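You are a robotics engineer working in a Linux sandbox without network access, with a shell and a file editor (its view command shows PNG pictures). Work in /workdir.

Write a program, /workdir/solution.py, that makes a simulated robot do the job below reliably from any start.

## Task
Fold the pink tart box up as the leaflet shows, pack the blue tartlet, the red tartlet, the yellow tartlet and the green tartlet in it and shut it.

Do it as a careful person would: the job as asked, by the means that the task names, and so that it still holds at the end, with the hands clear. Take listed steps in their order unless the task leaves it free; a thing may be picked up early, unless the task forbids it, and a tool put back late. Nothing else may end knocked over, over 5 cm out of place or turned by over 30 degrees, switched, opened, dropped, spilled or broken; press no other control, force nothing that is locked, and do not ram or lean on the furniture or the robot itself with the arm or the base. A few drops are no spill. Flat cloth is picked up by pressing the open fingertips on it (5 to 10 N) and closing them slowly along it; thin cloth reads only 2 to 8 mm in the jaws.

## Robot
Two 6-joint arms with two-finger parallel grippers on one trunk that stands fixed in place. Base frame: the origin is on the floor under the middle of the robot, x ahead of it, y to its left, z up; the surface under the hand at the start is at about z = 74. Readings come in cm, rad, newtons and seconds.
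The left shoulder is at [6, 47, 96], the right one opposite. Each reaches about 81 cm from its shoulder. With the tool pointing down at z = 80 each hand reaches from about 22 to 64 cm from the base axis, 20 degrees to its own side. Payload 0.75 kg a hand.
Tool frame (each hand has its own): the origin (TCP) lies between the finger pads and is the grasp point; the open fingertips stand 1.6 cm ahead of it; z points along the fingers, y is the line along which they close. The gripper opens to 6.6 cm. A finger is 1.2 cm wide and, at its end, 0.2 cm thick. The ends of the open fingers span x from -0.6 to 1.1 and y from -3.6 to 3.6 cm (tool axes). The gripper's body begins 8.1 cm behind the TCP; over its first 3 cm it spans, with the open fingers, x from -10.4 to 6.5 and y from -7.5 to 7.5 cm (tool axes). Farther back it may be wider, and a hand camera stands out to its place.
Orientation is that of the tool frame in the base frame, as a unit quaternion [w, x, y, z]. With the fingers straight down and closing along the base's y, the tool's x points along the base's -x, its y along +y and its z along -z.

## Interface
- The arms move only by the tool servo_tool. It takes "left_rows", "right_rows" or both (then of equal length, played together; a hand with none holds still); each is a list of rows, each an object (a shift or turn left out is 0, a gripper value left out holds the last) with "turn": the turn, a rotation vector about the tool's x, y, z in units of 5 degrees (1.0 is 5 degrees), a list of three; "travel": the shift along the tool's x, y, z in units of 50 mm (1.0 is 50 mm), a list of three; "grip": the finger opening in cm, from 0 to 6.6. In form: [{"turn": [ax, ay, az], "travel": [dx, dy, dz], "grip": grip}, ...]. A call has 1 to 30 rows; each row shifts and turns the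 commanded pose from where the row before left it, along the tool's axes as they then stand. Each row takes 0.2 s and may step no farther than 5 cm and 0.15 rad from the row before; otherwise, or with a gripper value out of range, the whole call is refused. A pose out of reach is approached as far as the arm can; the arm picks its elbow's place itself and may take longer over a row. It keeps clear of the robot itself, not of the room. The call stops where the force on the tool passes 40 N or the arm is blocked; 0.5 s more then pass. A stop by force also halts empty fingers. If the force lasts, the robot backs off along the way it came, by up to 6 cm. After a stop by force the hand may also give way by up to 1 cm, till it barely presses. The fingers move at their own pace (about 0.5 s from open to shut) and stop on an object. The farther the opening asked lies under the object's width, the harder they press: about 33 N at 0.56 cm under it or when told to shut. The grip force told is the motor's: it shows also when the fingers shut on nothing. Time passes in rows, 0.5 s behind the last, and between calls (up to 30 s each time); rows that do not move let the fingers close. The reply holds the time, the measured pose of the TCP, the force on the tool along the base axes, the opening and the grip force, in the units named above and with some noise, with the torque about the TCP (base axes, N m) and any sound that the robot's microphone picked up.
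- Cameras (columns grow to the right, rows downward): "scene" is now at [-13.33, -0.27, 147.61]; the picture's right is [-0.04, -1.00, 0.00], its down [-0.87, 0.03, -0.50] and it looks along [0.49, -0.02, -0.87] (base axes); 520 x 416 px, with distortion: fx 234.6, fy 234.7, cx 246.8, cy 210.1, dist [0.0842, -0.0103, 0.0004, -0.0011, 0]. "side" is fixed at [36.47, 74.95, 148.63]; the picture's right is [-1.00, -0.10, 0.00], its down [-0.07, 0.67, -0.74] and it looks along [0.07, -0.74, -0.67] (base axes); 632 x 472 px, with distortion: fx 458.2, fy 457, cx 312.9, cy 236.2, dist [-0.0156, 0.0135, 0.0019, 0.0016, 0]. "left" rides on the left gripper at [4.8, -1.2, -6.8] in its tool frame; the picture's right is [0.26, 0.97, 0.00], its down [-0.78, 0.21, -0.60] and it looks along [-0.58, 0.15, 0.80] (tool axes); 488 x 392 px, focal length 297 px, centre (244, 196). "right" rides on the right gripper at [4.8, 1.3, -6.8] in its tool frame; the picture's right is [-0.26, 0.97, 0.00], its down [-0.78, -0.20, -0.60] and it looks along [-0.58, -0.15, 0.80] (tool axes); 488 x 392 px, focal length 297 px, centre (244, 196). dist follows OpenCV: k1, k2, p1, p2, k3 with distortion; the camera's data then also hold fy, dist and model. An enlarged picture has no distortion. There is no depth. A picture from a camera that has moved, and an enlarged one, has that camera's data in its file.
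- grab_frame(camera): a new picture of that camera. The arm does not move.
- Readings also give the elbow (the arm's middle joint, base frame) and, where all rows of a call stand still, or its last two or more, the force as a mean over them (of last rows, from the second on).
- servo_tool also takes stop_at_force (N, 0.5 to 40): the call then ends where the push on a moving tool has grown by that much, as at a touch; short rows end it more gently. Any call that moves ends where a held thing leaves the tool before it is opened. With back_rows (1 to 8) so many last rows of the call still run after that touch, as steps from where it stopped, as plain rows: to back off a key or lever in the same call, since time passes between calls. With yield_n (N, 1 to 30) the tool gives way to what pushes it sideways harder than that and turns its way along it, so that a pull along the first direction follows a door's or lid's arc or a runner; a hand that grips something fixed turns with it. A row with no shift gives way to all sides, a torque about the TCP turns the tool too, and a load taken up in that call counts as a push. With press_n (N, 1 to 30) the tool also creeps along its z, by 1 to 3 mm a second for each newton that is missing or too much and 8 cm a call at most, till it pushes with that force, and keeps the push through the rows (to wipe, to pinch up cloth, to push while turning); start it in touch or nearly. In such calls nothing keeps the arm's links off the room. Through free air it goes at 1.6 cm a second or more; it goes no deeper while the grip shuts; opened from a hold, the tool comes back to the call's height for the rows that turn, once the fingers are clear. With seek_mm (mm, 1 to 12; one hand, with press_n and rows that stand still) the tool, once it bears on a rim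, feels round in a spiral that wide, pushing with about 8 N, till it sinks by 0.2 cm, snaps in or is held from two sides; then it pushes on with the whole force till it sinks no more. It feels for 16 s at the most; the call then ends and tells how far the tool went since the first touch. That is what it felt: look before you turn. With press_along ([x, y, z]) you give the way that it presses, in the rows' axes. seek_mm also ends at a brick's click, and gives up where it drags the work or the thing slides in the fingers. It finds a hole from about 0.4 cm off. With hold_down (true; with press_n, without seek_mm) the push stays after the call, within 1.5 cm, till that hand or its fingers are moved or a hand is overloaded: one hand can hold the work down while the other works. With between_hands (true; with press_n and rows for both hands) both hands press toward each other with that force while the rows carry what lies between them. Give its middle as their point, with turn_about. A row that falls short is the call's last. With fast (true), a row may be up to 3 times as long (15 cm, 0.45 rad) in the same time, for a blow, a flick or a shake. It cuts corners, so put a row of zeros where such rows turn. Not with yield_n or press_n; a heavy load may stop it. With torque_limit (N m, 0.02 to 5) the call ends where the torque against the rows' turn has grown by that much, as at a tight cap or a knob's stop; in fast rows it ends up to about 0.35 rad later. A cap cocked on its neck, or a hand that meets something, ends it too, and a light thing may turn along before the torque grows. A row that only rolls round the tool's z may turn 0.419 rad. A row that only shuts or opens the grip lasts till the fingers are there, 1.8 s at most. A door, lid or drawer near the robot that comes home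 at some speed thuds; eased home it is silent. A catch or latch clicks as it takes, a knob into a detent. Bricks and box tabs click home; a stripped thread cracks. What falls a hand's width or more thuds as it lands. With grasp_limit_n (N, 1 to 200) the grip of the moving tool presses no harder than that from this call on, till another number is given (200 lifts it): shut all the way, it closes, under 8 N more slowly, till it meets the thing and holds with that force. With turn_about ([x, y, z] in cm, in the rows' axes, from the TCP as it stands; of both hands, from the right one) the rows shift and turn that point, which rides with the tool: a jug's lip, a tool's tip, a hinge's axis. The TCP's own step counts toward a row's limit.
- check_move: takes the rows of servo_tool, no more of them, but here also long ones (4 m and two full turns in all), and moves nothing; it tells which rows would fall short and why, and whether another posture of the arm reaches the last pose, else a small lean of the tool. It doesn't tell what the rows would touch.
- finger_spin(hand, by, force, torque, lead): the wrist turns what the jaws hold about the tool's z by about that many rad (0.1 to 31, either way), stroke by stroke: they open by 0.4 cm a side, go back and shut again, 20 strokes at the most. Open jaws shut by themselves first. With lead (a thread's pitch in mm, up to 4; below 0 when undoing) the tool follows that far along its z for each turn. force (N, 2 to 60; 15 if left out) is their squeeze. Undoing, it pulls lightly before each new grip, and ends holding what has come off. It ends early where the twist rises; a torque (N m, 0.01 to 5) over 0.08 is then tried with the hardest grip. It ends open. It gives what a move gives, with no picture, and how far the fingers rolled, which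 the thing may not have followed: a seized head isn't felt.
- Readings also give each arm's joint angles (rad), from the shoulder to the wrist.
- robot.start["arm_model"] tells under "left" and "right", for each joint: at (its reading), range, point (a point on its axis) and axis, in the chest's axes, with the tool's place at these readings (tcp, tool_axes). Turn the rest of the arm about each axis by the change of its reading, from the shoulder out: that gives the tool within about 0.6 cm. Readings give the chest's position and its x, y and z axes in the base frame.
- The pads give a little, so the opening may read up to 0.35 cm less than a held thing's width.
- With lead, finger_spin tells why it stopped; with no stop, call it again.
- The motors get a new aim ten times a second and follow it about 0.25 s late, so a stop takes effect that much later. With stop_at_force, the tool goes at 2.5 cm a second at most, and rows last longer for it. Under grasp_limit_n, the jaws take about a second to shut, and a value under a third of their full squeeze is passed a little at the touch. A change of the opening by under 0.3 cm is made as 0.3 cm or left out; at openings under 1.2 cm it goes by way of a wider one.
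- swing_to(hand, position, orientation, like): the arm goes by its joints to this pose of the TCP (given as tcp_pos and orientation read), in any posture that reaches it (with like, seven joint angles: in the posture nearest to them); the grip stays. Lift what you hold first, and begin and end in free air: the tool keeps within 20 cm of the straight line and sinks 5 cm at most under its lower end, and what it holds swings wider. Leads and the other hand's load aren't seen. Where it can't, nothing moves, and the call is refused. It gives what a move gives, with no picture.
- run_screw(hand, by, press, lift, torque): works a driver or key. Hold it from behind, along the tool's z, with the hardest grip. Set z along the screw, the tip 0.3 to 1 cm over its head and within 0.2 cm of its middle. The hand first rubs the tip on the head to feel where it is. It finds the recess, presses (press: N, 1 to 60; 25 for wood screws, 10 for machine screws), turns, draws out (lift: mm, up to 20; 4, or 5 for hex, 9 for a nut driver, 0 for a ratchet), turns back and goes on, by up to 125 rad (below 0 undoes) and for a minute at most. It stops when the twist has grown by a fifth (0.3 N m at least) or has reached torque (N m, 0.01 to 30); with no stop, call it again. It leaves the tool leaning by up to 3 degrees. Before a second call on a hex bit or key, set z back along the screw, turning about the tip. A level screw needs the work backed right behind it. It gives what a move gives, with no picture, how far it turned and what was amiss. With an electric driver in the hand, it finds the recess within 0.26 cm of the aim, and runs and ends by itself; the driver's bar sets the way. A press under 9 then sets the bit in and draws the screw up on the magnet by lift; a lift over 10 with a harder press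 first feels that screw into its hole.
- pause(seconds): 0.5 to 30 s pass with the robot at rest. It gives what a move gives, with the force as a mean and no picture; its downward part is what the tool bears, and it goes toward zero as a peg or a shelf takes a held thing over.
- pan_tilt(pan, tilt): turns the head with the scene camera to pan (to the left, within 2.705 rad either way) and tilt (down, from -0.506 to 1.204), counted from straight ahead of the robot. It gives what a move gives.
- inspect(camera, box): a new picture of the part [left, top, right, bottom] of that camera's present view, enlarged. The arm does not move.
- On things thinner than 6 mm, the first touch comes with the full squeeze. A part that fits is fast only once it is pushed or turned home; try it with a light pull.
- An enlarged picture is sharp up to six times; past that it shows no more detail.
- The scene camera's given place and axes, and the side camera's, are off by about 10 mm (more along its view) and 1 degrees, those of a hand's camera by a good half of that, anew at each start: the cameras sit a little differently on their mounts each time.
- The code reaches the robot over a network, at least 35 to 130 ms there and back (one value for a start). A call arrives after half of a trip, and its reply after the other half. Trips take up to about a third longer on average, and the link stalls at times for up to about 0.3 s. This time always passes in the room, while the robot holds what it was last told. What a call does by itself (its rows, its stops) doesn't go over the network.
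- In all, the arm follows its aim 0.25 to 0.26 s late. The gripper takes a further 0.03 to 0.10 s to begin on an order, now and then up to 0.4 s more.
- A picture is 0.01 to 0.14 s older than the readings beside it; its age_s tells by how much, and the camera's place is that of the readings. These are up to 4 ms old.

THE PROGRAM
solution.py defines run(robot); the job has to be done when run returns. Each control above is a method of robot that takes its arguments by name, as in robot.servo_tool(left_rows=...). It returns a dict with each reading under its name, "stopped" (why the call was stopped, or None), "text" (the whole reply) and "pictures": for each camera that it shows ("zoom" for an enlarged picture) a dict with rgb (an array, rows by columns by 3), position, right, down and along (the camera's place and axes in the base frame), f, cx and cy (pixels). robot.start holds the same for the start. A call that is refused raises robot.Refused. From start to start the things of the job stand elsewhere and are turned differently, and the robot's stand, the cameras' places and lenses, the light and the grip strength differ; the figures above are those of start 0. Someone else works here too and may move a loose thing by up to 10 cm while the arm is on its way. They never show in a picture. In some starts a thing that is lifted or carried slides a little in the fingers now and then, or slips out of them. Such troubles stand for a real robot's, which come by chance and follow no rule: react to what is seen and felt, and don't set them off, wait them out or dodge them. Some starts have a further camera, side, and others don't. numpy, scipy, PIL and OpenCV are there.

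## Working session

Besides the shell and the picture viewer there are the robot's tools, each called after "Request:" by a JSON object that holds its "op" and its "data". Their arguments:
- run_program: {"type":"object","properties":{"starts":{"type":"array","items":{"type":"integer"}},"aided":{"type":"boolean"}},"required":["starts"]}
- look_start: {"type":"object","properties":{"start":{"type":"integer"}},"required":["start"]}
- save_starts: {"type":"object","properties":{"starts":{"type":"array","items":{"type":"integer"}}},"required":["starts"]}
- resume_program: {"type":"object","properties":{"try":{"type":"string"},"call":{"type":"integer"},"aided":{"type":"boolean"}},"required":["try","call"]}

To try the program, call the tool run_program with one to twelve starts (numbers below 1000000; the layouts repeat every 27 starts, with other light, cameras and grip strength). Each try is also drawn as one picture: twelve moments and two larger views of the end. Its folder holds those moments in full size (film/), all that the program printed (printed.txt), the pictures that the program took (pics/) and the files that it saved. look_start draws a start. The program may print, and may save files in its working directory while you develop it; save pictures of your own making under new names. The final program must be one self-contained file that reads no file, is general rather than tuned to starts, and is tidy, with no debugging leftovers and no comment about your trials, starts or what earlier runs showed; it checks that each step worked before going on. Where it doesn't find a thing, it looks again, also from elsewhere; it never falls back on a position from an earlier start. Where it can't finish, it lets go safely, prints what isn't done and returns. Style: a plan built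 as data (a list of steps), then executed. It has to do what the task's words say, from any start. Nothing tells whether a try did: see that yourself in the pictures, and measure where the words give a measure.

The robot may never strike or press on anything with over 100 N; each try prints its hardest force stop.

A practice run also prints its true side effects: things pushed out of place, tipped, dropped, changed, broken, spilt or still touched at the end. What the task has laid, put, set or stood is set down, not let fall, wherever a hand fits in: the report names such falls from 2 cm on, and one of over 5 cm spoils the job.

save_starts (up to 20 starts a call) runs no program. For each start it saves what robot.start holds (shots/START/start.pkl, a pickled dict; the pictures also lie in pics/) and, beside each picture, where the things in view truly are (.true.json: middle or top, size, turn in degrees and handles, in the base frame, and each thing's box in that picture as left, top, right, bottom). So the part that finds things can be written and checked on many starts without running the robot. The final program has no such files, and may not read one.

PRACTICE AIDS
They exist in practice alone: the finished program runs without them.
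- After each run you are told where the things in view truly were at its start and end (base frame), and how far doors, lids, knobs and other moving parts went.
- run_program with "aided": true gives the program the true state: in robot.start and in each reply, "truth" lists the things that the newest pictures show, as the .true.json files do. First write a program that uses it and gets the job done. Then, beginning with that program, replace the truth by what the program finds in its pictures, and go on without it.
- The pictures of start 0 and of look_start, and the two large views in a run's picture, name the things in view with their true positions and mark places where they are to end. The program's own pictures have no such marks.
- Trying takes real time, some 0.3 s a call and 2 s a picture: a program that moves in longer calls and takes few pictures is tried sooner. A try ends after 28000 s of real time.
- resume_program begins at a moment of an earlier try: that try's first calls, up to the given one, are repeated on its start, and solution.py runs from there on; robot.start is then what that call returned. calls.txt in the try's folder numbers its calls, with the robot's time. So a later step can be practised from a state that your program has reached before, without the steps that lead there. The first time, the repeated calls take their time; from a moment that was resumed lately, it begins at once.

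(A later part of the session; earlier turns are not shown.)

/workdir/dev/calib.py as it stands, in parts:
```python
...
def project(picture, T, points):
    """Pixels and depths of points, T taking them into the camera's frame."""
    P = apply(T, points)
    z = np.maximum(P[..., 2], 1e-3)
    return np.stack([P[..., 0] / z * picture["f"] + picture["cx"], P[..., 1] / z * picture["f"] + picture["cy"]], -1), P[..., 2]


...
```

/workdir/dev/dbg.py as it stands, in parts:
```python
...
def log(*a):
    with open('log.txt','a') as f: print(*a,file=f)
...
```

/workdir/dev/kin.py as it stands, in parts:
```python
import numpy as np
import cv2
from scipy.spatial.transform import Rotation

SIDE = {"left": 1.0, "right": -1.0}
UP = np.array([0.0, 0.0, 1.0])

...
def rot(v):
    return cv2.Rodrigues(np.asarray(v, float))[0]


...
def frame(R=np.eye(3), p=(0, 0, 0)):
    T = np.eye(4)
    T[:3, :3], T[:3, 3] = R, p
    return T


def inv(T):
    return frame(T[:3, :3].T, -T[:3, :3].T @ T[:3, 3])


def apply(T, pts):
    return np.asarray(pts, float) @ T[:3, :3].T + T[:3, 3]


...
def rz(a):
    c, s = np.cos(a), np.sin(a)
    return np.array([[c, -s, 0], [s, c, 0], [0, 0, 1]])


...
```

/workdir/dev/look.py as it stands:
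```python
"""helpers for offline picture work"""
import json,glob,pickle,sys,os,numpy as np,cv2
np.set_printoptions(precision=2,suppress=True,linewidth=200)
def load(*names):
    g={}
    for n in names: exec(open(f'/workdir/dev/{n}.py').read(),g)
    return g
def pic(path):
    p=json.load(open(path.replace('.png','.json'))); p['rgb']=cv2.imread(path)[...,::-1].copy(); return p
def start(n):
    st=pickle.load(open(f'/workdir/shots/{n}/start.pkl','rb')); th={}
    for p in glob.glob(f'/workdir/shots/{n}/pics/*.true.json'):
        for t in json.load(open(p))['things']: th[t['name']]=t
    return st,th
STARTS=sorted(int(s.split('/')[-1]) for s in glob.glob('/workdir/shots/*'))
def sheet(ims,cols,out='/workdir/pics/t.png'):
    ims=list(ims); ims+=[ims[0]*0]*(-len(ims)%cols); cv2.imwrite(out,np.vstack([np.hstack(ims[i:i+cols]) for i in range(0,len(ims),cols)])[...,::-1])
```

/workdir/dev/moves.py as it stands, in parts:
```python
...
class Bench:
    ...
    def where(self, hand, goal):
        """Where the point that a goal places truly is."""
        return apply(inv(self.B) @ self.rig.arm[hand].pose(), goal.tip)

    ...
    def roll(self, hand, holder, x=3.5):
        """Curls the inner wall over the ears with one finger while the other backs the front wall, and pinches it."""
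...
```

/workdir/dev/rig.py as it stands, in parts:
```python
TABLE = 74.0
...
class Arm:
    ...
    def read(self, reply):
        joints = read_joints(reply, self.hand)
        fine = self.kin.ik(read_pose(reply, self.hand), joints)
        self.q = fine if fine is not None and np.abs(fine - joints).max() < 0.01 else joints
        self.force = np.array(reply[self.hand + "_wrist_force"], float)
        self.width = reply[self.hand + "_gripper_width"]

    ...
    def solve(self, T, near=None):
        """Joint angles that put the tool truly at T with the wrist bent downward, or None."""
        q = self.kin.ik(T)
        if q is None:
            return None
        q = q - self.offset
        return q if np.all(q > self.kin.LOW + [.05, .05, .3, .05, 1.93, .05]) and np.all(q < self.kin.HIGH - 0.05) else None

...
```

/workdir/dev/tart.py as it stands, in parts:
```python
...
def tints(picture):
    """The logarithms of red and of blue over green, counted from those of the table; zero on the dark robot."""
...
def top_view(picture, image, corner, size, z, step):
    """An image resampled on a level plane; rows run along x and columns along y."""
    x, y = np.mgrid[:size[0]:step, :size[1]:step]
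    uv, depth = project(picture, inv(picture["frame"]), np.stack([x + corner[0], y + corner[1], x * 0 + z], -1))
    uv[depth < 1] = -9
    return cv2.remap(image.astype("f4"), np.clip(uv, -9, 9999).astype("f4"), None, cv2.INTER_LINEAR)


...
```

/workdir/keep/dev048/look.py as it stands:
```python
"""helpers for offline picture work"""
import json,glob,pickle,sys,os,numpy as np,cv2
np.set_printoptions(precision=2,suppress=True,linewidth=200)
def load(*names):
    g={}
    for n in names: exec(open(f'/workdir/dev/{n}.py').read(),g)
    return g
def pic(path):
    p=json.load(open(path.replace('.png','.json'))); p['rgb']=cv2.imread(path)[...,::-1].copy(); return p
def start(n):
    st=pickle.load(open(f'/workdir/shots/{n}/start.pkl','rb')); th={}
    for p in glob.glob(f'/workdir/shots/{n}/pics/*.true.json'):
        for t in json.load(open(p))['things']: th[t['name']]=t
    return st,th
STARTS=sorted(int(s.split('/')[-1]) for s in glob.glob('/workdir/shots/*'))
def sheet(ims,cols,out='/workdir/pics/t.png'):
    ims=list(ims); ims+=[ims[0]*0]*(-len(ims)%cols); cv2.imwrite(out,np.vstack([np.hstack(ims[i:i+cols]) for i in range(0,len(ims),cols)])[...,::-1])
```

View /workdir/pics/t.png

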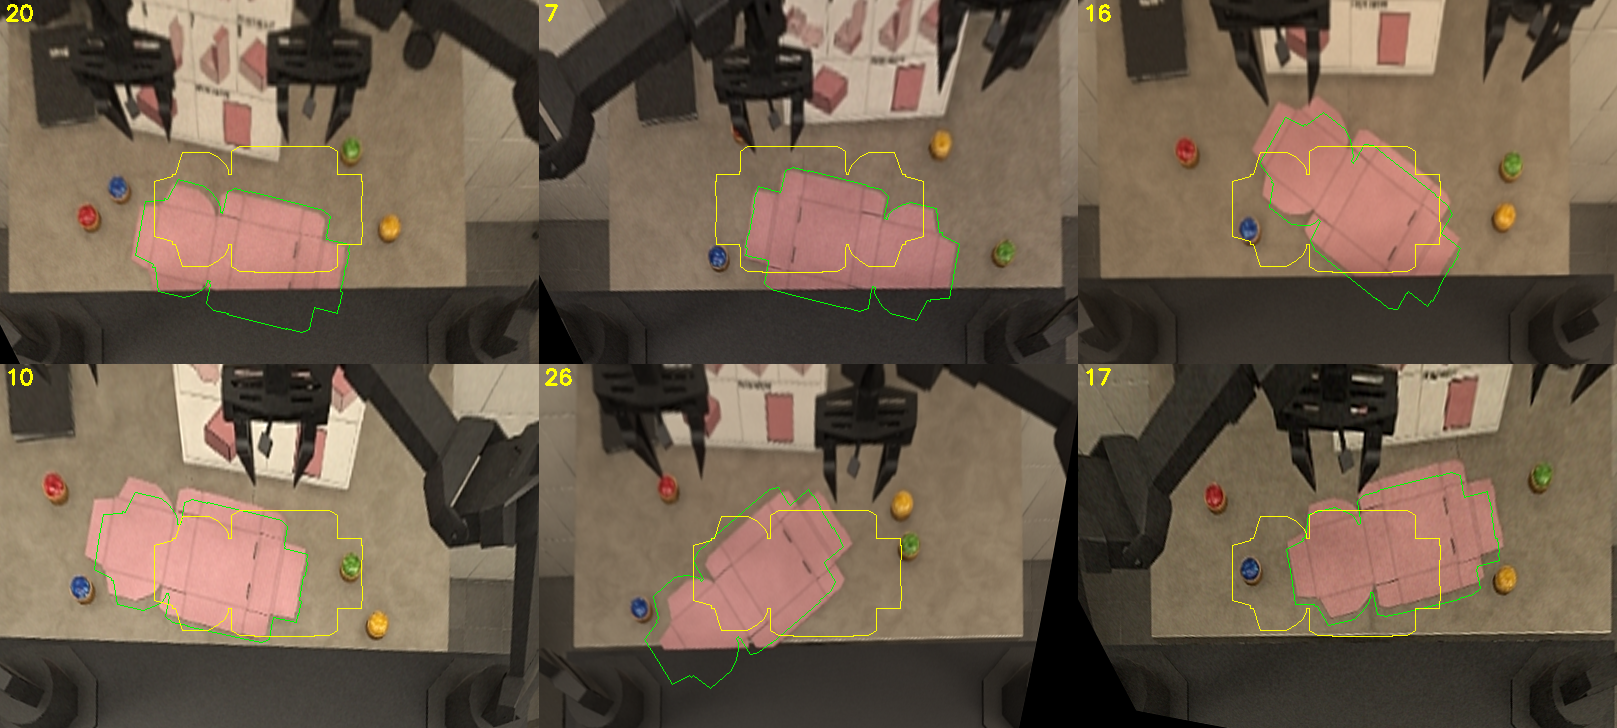

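```bash
cd /workdir
mkdir -p fin && cp dev/kin.py fin/kin.py && cat > fin/box.py <<'E'
CARD = 0.28
MID = CARD / 2
WING = [(7.7, 14.5), (8.7, 14.65), (9.9, 15.5), (11.3, 17.3), (12.55, 19.7), (12.55, 26.55), (7.7, 28.45)]
EAR = [(8.35, 7.82), (13.7, 7.82), (13.7, 11.7), (12.7, 13.7), (8.35, 13.7)]
HALF = ([(0, -19.87), (2.8, -19.87), (2.9, -20.19), (6.0, -20.19), (6.15, -19.87), (7.7, -19.87), (7.7, -13.86), (8.16, -13.86),
         (8.35, -13.7), (12.7, -13.7), (13.7, -11.7), (13.7, -7.82), (13.87, -7.82), (13.87, 7.82), (13.7, 7.82), (13.7, 11.7),
         (12.7, 13.7), (8.35, 13.7), (8.16, 13.86), (7.7, 13.86)] + WING + [(7.7, 29.16), (7.2, 29.16), (6.1, 33.95), (0, 33.95)])
OUTLINE = np.array(HALF + [(-x, y) for x, y in HALF[-2:0:-1]])
WAYS = {"far": 1, "near": -1}
ENDS = {"front": -1, "back": 1}


def along_outline(polygon, step=0.5):
    """Points along an anticlockwise polygon, and the outward normals there."""
    points, normals = [], []
    for a, b in zip(polygon, np.roll(polygon, -1, 0)):
        length = np.linalg.norm(b - a)
        if length >= 0.8:
            n = int(length / step)
            points += list(a + ((np.arange(n) + 0.5) / n)[:, None] * (b - a))
            normals += [np.array([b[1] - a[1], a[0] - b[0]]) / length] * n
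    return tuple(np.c_[v, np.zeros(len(v))] for v in (points, normals))


def band(half, y0, y1):
    return [(-half, y0), (half, y0), (half, y1), (-half, y1)]


class Panel:
    """A piece of the flat blank, hinged to its parent on a line through root, from which it extends along out."""

    def __init__(self, parent, root, out, corners):
        corners = np.array(corners, float)
        if cv2.contourArea(corners.astype("f4"), True) < 0:
            corners = corners[::-1]
        self.parent, self.root, self.out = parent, np.array([*root, MID]), out
        self.corners = np.c_[corners, np.full(len(corners), MID)]
        self.width = ((self.corners - self.root) @ out).max()
        self.rim, self.rim_out = along_outline(corners, 0.6)
        normals = np.cross(np.roll(self.corners, -1, 0) - self.corners, UP)
        self.normals = np.r_[[UP, -UP], normals].astype("f4")
        self.levels = np.r_[CARD, 0, (normals * self.corners).sum(1)].astype("f4")


PANELS = {"base": Panel(None, (0, 0), Y, band(8.16, -8.16, 8.16)),
          "front wall": Panel("base", (0, -8.16), -Y, band(8.16, -13.86, -8.16)),
          "wall top": Panel("front wall", (0, -13.86), -Y, band(7.7, -14.53, -13.86)),
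          "inner wall": Panel("wall top", (0, -14.53), -Y, band(7.7, -19.87, -14.53)),
          "back wall": Panel("base", (0, 8.16), Y, band(8.16, 8.16, 13.86)),
          "lid": Panel("back wall", (0, 13.86), Y, band(7.7, 13.86, 29.16)),
          "flap": Panel("lid", (0, 29.16), Y, [(-7.2, 29.16), (7.2, 29.16), (6.1, 33.95), (-6.1, 33.95)]),
          **{f"{way} side": Panel("base", (s * 8.16, 0), s * X, np.array(band(2.855, -7.82, 7.82)) + (s * 11.015, 0)) for way, s in WAYS.items()},
          **{f"{way} {end} ear": Panel(f"{way} side", (0, e * 7.82), e * Y, np.array(EAR) * (s, e)) for way, s in WAYS.items() for end, e in ENDS.items()},
          **{f"{way} wing": Panel("lid", (s * 7.7, 0), s * X, np.array(WING) * (s, 1)) for way, s in WAYS.items()}}
HINGES = list(PANELS)[1:]


class Box:
    """The box's place and its hinges' angles in degrees. Its y runs to the lid and its x away from the robot."""

    def __init__(self, x, y, yaw, angle=None):
        self.place = np.array([x, y, yaw], float)
        self.angle = dict(angle or dict.fromkeys(HINGES, 0.0))
        self.frame = frame(rz(yaw) @ np.diag([np.sign(np.cos(yaw)), 1, 1]), [x, y, TABLE])

    def bent(self, angles):
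        return Box(*self.place, {**self.angle, **angles})

    def frames(self):
        frames = {"base": self.frame}
        for name in HINGES:
            panel = PANELS[name]
            R = rot(np.array([panel.out[1], -panel.out[0], 0]) * np.radians(self.angle[name]))
            frames[name] = frames[panel.parent] @ frame(R, panel.root - R @ panel.root)
        return frames

    def cast(self, eye, rays):
        """For each ray the number of the panel that it meets first (-1 for none), and whether on a printed face."""
        depth, hit, face = np.full(len(rays), np.inf), np.full(len(rays), -1), np.zeros(len(rays), bool)
        for i, (name, T) in enumerate(self.frames().items()):
            panel = PANELS[name]
            slope = (panel.normals @ T[:3, :3].T @ rays.T).astype("f4") + 1e-9
            t = (panel.levels - panel.normals @ apply(inv(T), eye)).astype("f4")[:, None] / slope
            enter = np.where(slope < 0, t, -np.inf)
            first = enter.max(0)
            nearer = (first < np.where(slope > 0, t, np.inf).min(0)) & (first < depth)
            depth[nearer], hit[nearer], face[nearer] = first[nearer], i, (enter[:2].max(0) >= first)[nearer]
        return hit, face
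E
cat > fin/track.py <<'E'
def card_map(picture):
    """How much each pixel looks like the card's pink face, from 0 to 1; not a number on the robot and on tartlets."""
    if "card" not in picture:
        tint = tints(picture)
        pink = tint @ PINK / (PINK @ PINK)
        light = cv2.medianBlur(picture["rgb"], 5)[..., 1] / picture["table"]
        other = (light < 0.6) & (pink < 0.5) | (np.abs(tint @ [PINK[1], -PINK[0]]) / (PINK @ PINK) > 0.55)
        other = cv2.dilate(cv2.erode(other.astype("u1"), np.ones((5, 5))), np.ones((9, 9)))
        picture["card"] = np.where(other, np.nan, np.clip(pink, 0, 1)).astype("f4")
    return picture["card"]


def match_edges(picture, box, radius):
    """Edge points in view as (panel's number, point), where they are seen, their normals, and whether they were found."""
    view, eye = inv(picture["frame"]), picture["frame"][:3, 3]
    owner, local, world, tangent = [], [], [], []
    for i, (name, T) in enumerate(box.frames().items()):
        panel = PANELS[name]
        rim = panel.rim + UP * CARD * (apply(inv(T), eye)[2] > MID)
        owner += [i] * len(rim)
        local += list(rim)
        world += list(apply(T, rim))
        tangent += list(np.cross(UP, panel.rim_out) @ T[:3, :3].T)
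    owner, local, world = np.array(owner), np.array(local), np.array(world)
    uv = project(picture, view, world)[0]
    normal = (project(picture, view, world + 0.01 * np.array(tangent))[0] - uv)[:, ::-1] * (1, -1)
    normal /= np.linalg.norm(normal, axis=1)[:, None] + 1e-12

    def across(half, keep):
        return uv[keep, None] + np.arange(-half, half + 0.1, 0.5)[:, None] * normal[keep, None]
    pixels = across(6, slice(None))
    rays = np.dstack([(pixels - (picture["cx"], picture["cy"])) / picture["f"], np.ones(pixels.shape[:2])]) @ picture["frame"][:3, :3].T
    hit, face = (v.reshape(pixels.shape[:2]) for v in box.cast(eye, rays.reshape(-1, 3)))
    model = gaussian_filter1d(face.astype("f4"), 2.6, axis=1)[:, 4:-4]
    keep = (hit[:, 9:-9] == owner[:, None]).any(1) & (np.ptp(model[:, 4:-4], axis=1) > 0.3)
    pixels, model = across(4 + radius, keep), model[keep]
    seen = sliding_window_view(map_coordinates(card_map(picture), [pixels[..., 1], pixels[..., 0]], order=1, cval=np.nan), 17, axis=1)
    shifts = np.arange(-radius, radius + 0.1, 0.5)
    cost = (seen - model[:, None]).var(2) / model.var(1)[:, None] + 2 * (seen - model[:, None]).mean(2) ** 2
    clear = ~np.isnan(cost[:, 2 * radius])
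    cost = np.nan_to_num(cost, nan=9.0)
    weight = np.exp(-(cost - cost.min(1)[:, None]) / 0.05)
    best = (cost + 0.15 * (shifts / radius) ** 2).argmin(1)
    weight *= np.abs(np.arange(len(shifts)) - best[:, None]) < 3
    shift = (weight * shifts).sum(1) / (weight.sum(1) + 1e-30)
    found = (cost[np.arange(len(best)), best] < 0.5) & (np.abs(shift) < radius - 0.3)
    return tuple(v[found | clear] for v in (owner[keep], local[keep], uv[keep] + shift[:, None] * normal[keep], normal[keep], found))


def edge_errors(picture, box, match):
    owner, local, seen, normal, _ = match
    T = np.array(list(box.frames().values()))[owner]
    world = np.einsum("nij,nj->ni", T[:, :3, :3], local) + T[:, :3, 3]
    return ((project(picture, inv(picture["frame"]), world)[0] - seen) * normal).sum(1)


def fit_box(picture, box, doubts, loose=1.0, radii=(12, 6, 3)):
    """Fits the place and the hinges in doubts. Gives the box, and for each panel the counts of edge points that agree and not."""
    spread = np.r_[loose, loose, loose / 12, list(doubts.values())]

    def changed(x):
        x = x * spread
        return Box(*(box.place + x[:3]), {**box.angle, **{name: box.angle[name] + a for name, a in zip(doubts, x[3:])}})
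    x = np.zeros(len(spread))
    for radius in radii:
        match = match_edges(picture, changed(x), radius)
        found = [v[match[4]] for v in match]
        for _ in range(3):
            errors = edge_errors(picture, changed(x), found)
            J = np.array([edge_errors(picture, changed(x + 1e-4 * e), found) - errors for e in np.eye(len(x))]) / 1e-4
            weight = 1 / ((radius / 3) ** 2 + 2 * errors ** 2)
            x -= np.linalg.solve(J * weight @ J.T + np.eye(len(x)), J * weight @ errors + x)
    good = match[4] & (np.abs(edge_errors(picture, changed(x), match)) < 1.2)
    return changed(x), np.array([np.bincount(match[0][which], minlength=len(PANELS)) for which in (good, ~good)])


def merit(votes):
    return votes[0].sum() - 0.7 * votes[1].sum()


def search_box(picture, box, yaws):
    """The box laid where its silhouette covers the pink best, seen from above."""
    corner, step, eye = np.array([0.0, -90.0]), 0.5, picture["frame"][:3, 3]
    evidence = np.nan_to_num(top_view(picture, np.nan_to_num(np.sign(card_map(picture) - 0.55)), corner, (100, 180), TABLE, step))
    options = []
    for yaw in yaws:
        turned, shape = Box(*box.place[:2], yaw, box.angle), np.zeros((161, 161), "f4")
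        for name, T in turned.frames().items():
            rays = apply(T, PANELS[name].corners) - eye
            flat = (eye + rays * (TABLE - eye[2]) / rays[:, 2:])[:, :2] - box.place[:2]
            cv2.fillConvexPoly(shape, np.round(flat[:, ::-1] / step + 80).astype("i4"), 1.0)
        score = cv2.filter2D(evidence, -1, 2 * shape - cv2.dilate(shape, np.ones((9, 9))), borderType=cv2.BORDER_CONSTANT)
        options.append((score.max(), *(corner + np.array(np.unravel_index(score.argmax(), score.shape)) * step), yaw))
    return Box(*max(options)[1:], box.angle)
E
python3 - <<'E'
import sys; sys.path.insert(0,'/workdir/dev')
from look import *
g=load('kin','blank','rig','calib','tart'); globals().update(g)
for n in STARTS[::2]:
    st,th=start(n); p=dict(st['pictures']['scene']); t=tints(p); b=th['pink tart box']
    m=cv2.erode(((t.sum(-1)>.35)&(abs(t[...,0]-t[...,1])<.25)).astype('u1'),np.ones((7,7)))>0
    f=p['rgb'][...,1]; plain=(abs(t)<.05).all(-1)&(f>80)
    print(n,np.median(t[m],0),np.median(p['rgb'][m],0),np.median(f[plain]),end=' | ')
E
```

```text
0 [0.26 0.1 ] [202. 140. 132.] 151.0 | 2 [0.27 0.09] [192. 133. 125.] 160.0 | 4 [0.27 0.1 ] [218. 151. 146.] 187.0 | 6 [0.26 0.1 ] [216. 148. 137.] 173.0 | 8 [0.26 0.1 ] [184. 126. 120.] 148.0 | 10 [0.27 0.09] [220. 155. 146.] 175.0 | 12 [0.26 0.1 ] [230. 147. 137.] 179.0 | 14 [0.26 0.1 ] [189. 132. 122.] 160.0 | 16 [0.27 0.1 ] [196. 129. 116.] 134.0 | 18 [0.27 0.1 ] [224. 153. 142.] 177.0 | 20 [0.27 0.1 ] [206. 140. 130.] 165.0 | 22 [0.26 0.1 ] [224. 158. 147.] 172.0 | 24 [0.26 0.1 ] [193. 133. 122.] 147.0 | 26 [0.26 0.11] [188. 130. 123.] 136.0 | 79 [0.26 0.09] [236.5 158.  146. ] 138.0 | 133 [0.27 0.11] [191. 118. 112.] 138.0 | 187 [0.26 0.1 ] [199. 139. 128.] 177.0 | 241 [0.27 0.1 ] [170. 114. 106.] 133.0 |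 
```

```bash
cd /workdir && python3 - <<'E'
s=open('fin/kin.py').read()
s=s.replace('''import numpy as np
import cv2
from scipy.spatial.transform import Rotation
''','''from collections import Counter, namedtuple
from functools import partial

import cv2
import numpy as np
from numpy.lib.stride_tricks import sliding_window_view
from scipy.ndimage import gaussian_filter1d, map_coordinates
from scipy.optimize import least_squares
from scipy.spatial import cKDTree
from scipy.spatial.transform import Rotation
''').replace("UP = np.array([0.0, 0.0, 1.0])","X, Y, UP = np.eye(3)\nTABLE = 74.0")
open('fin/kin.py','w').write(s)
s=open('fin/track.py').read()
s=s.replace("(light < 0.6) & (pink < 0.5) | (np.abs","(light < 0.6) & (pink < 0.5) | (pink > 2.4) | (np.abs")
open('fin/track.py','w').write(s)
E
cat > fin/see.py <<'E'
PINK = np.array([0.26, 0.1])


def camera_frame(picture):
    u, _, v = np.linalg.svd(np.c_[picture["right"], picture["down"], picture["along"]])
    return frame(u @ v, picture["position"])


def project(picture, T, points):
    """Pixels and depths of points, T taking them into the camera's frame."""
    P = apply(T, points)
    z = np.maximum(P[..., 2], 1e-3)
    return np.stack([P[..., 0] / z * picture["f"] + picture["cx"], P[..., 1] / z * picture["f"] + picture["cy"]], -1), P[..., 2]


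def tints(picture):
    """The logarithms of red and of blue over green, counted from those of the table; zero on what is nearly black."""
    if "tint" not in picture:
        f = cv2.GaussianBlur(picture["rgb"].astype("f4"), (0, 0), 1.0) + 8
        tint = np.log(f[..., ::2] / f[..., 1:2])
        plain = (np.abs(tint - (0.13, -0.21)) < 0.16).all(-1) & (f[..., 1] > 80)
        enough = plain.mean() > 0.02
        picture["table"] = np.median(f[plain, 1]) - 8 if enough else 130
        picture["tint"] = ((tint - (np.median(tint[plain], 0) if enough else (0.13, -0.21))) * (f.max(-1, keepdims=True) > 55)).astype("f4")
    return picture["tint"]


def top_view(picture, image, corner, size, z, step):
    """An image resampled on a level plane; rows run along x and columns along y."""
    x, y = np.mgrid[:size[0]:step, :size[1]:step]
    uv, depth = project(picture, inv(picture["frame"]), np.stack([x + corner[0], y + corner[1], x * 0 + z], -1))
    uv[depth < 1] = -9
    return cv2.remap(image.astype("f4"), np.clip(uv, -9, 9999).astype("f4"), None, cv2.INTER_LINEAR)
E
cat >> dev/look.py <<'E'
def fin(*names):
    g={}
    for n in names: exec(compile(open(f'/workdir/fin/{n}.py').read(),n,'exec'),g)
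    return g
def overlay(g,p,box,k=1.5):
    m=g['match_edges'](p,box,3); e=g['edge_errors'](p,box,m); im=cv2.resize(p['rgb'],None,fx=k,fy=k,interpolation=cv2.INTER_CUBIC)
    for uv,n,f,x in zip(m[2],m[3],m[4],e): cv2.circle(im,tuple(np.round((uv+n*x+.5)*k*8-4).astype(int).tolist()),9,(0,255,0) if f and abs(x)<1.2 else (0,80,255),-1,cv2.LINE_AA,3)
    return im
E
cat > /tmp/t1.py <<'E'
import sys,time; sys.path.insert(0,'/workdir/dev')
from look import *
g=fin('kin','box','see','track'); globals().update(g)
ims=[]
A={h:(90. if any(w in h for w in('side','ear','front wall','top','inner','wing')) else 0.) for h in HINGES}
for f,flap in(('048_start25/pics/359',0),('048_start25/pics/389',57),('048_start25/pics/457',57),('048_start25/pics/543',57)):
    p=pic(f'/workdir/runs/{f}_zoom.png'); p['frame']=camera_frame(p); t=time.time()
    b=search_box(p,Box(42,0,0,dict(A,flap=flap)),np.radians(np.arange(-20,21,4))); t1=time.time()
    print(b.place)
    b,v=fit_box(p,b,{h:5 for h in HINGES if h not in('lid','back wall')})
    print(b.place*[1,1,57.3],{k:round(a) for k,a in b.angle.items()},'\n',v,round(t1-t,2),round(time.time()-t1,2)); ims.append(overlay(g,p,b))
sheet(ims,2)
E
python3 /tmp/t1.py
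```

```text
[37.5  -3.5   0.07]
[37.86 -3.09  2.64] {'front wall': 88, 'wall top': 90, 'inner wall': 90, 'back wall': 0, 'lid': 0, 'flap': 2, 'far side': 90, 'near side': 90, 'far front ear': 90, 'far back ear': 91, 'near front ear': 90, 'near back ear': 90, 'far wing': 95, 'near wing': 93} 
 [[ 0  9 16  0  7  1 17 35 13  0 16  0  0 11 24]
 [ 3  2 10 12  3  2  0  0  7  1  0  0  4  0  1]] 0.09 0.08
[37.5  -4.    0.07]
[37.16 -3.8   1.97] {'front wall': 87, 'wall top': 90, 'inner wall': 90, 'back wall': 0, 'lid': 0, 'flap': 57, 'far side': 89, 'near side': 90, 'far front ear': 90, 'far back ear': 91, 'near front ear': 90, 'near back ear': 90, 'far wing': 96, 'near wing': 92} 
 [[20 11 25  1 38  3 34 35 55  0 33  0 20 28 43]
 [ 3  5 22 26  4  3  2  4 12  2  0  1  8  1  1]] 0.09 0.09
[36.5 -4.   0. ]
[37.16 -3.83  1.97] {'front wall': 88, 'wall top': 89, 'inner wall': 90, 'back wall': 0, 'lid': 0, 'flap': 56, 'far side': 90, 'near side': 90, 'far front ear': 90, 'far back ear': 90, 'near front ear': 90, 'near back ear': 89, 'far wing': 96, 'near wing': 92} 
 [[17  7 25  1 38  4 34 35 49  0 33  0 20 28 43]
 [ 2  6 22 25  3  2  2  0 12  0  0  1  9  1  1]] 0.08 0.08
[36.5 -4.   0. ]
[37.17 -3.85  2.02] {'front wall': 89, 'wall top': 89, 'inner wall': 90, 'back wall': 0, 'lid': 0, 'flap': 56, 'far side': 90, 'near side': 90, 'far front ear': 90, 'far back ear': 90, 'near front ear': 90, 'near back ear': 89, 'far wing': 96, 'near wing': 92} 
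 [[14 11 13  1 38  4 35 34 43  0 22  0 20 28 43]
 [ 3  3 13 14  3  2  1  1 12  0  0  0  9  1  0]] 0.08 0.1
```

View /workdir/pics/t.png

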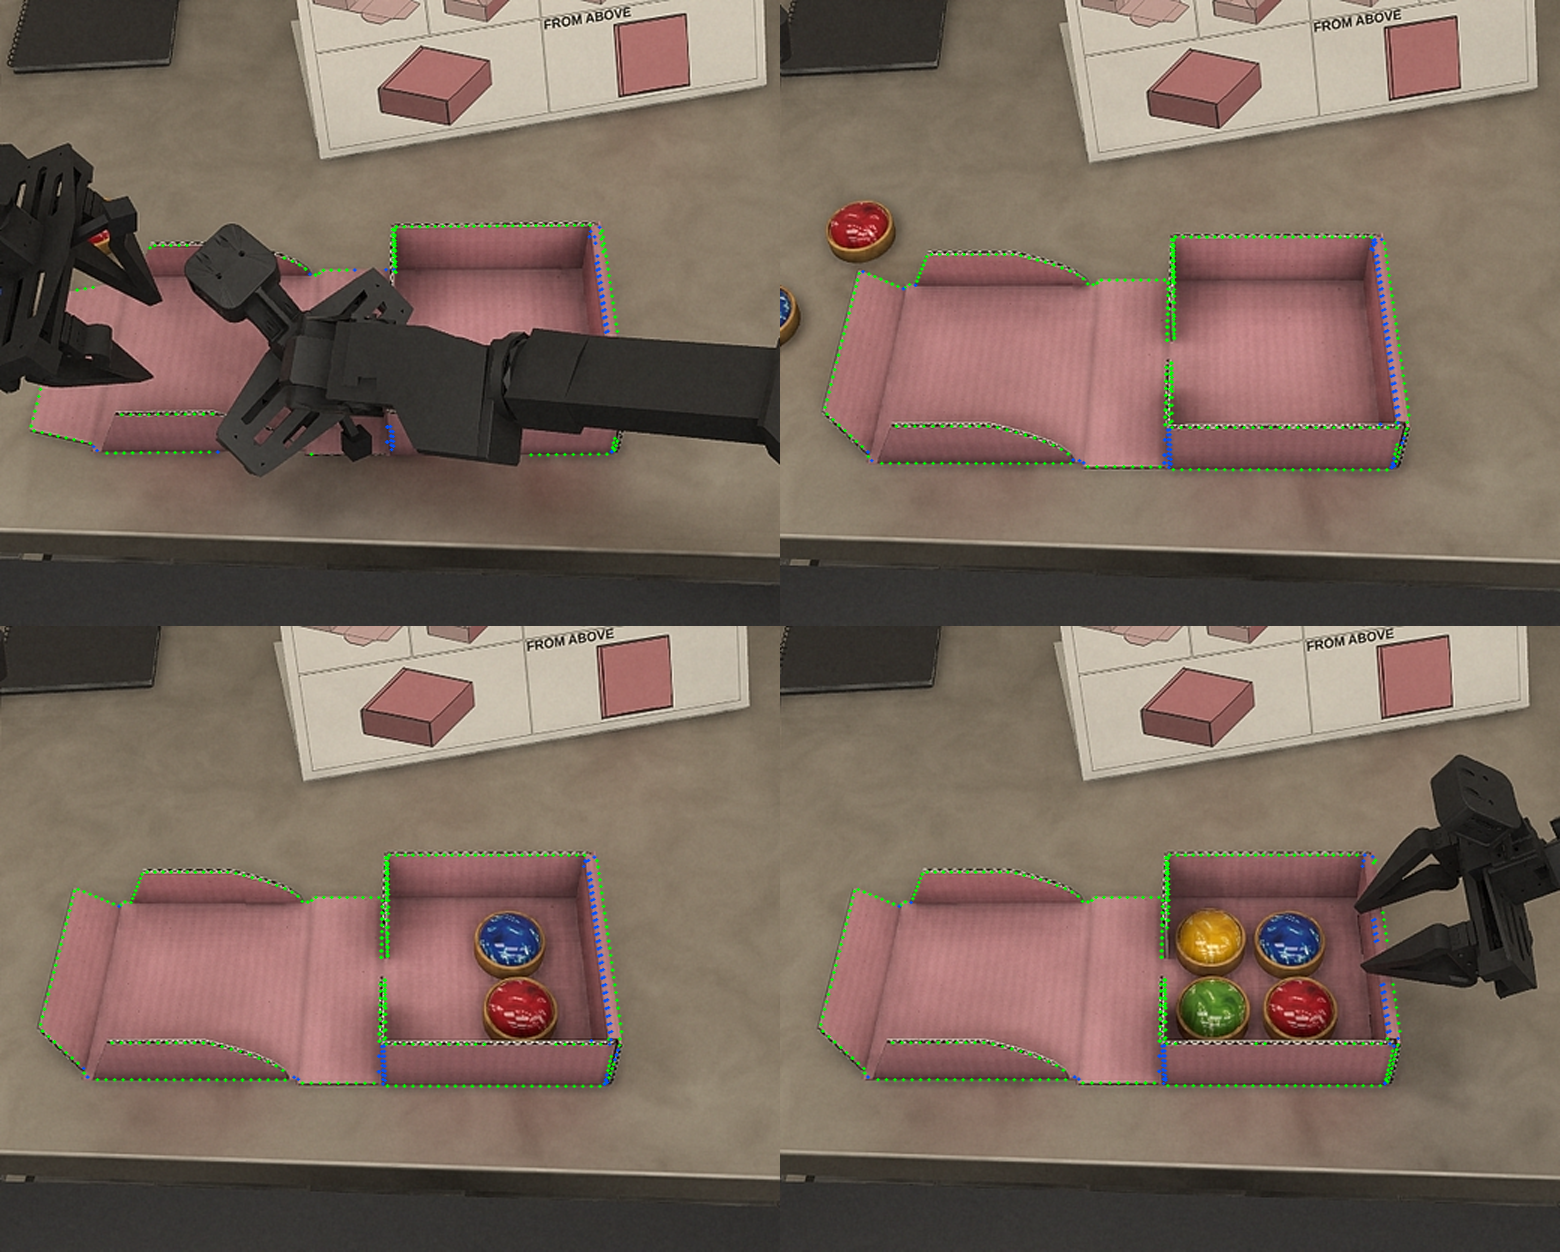

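```bash
cd /workdir; ls; wc -l fin/*.py dev/*.py
```

```text
__pycache__
dev
fin
keep
pics
runs
shots
snap
solution.py
start0
    88 fin/box.py
   119 fin/kin.py
    33 fin/see.py
    94 fin/track.py
     6 dev/blank.py
   147 dev/calib.py
    82 dev/dbg.py
    24 dev/e1.py
    11 dev/e10.py
    19 dev/e2.py
    32 dev/e3.py
    20 dev/e3b.py
    33 dev/e4.py
    44 dev/e5.py
    25 dev/e6.py
    22 dev/e7.py
    38 dev/e8.py
    32 dev/e9.py
    47 dev/fit0.py
     3 dev/ids.py
   111 dev/kin.py
    25 dev/look.py
     6 dev/mkids.py
   501 dev/moves.py
     8 dev/peek.py
    31 dev/raw.py
   190 dev/rig.py
    13 dev/sheet.py
   188 dev/sim.py
    28 dev/slackfit.py
    53 dev/stub.py
    59 dev/tart.py
  2132 total
```

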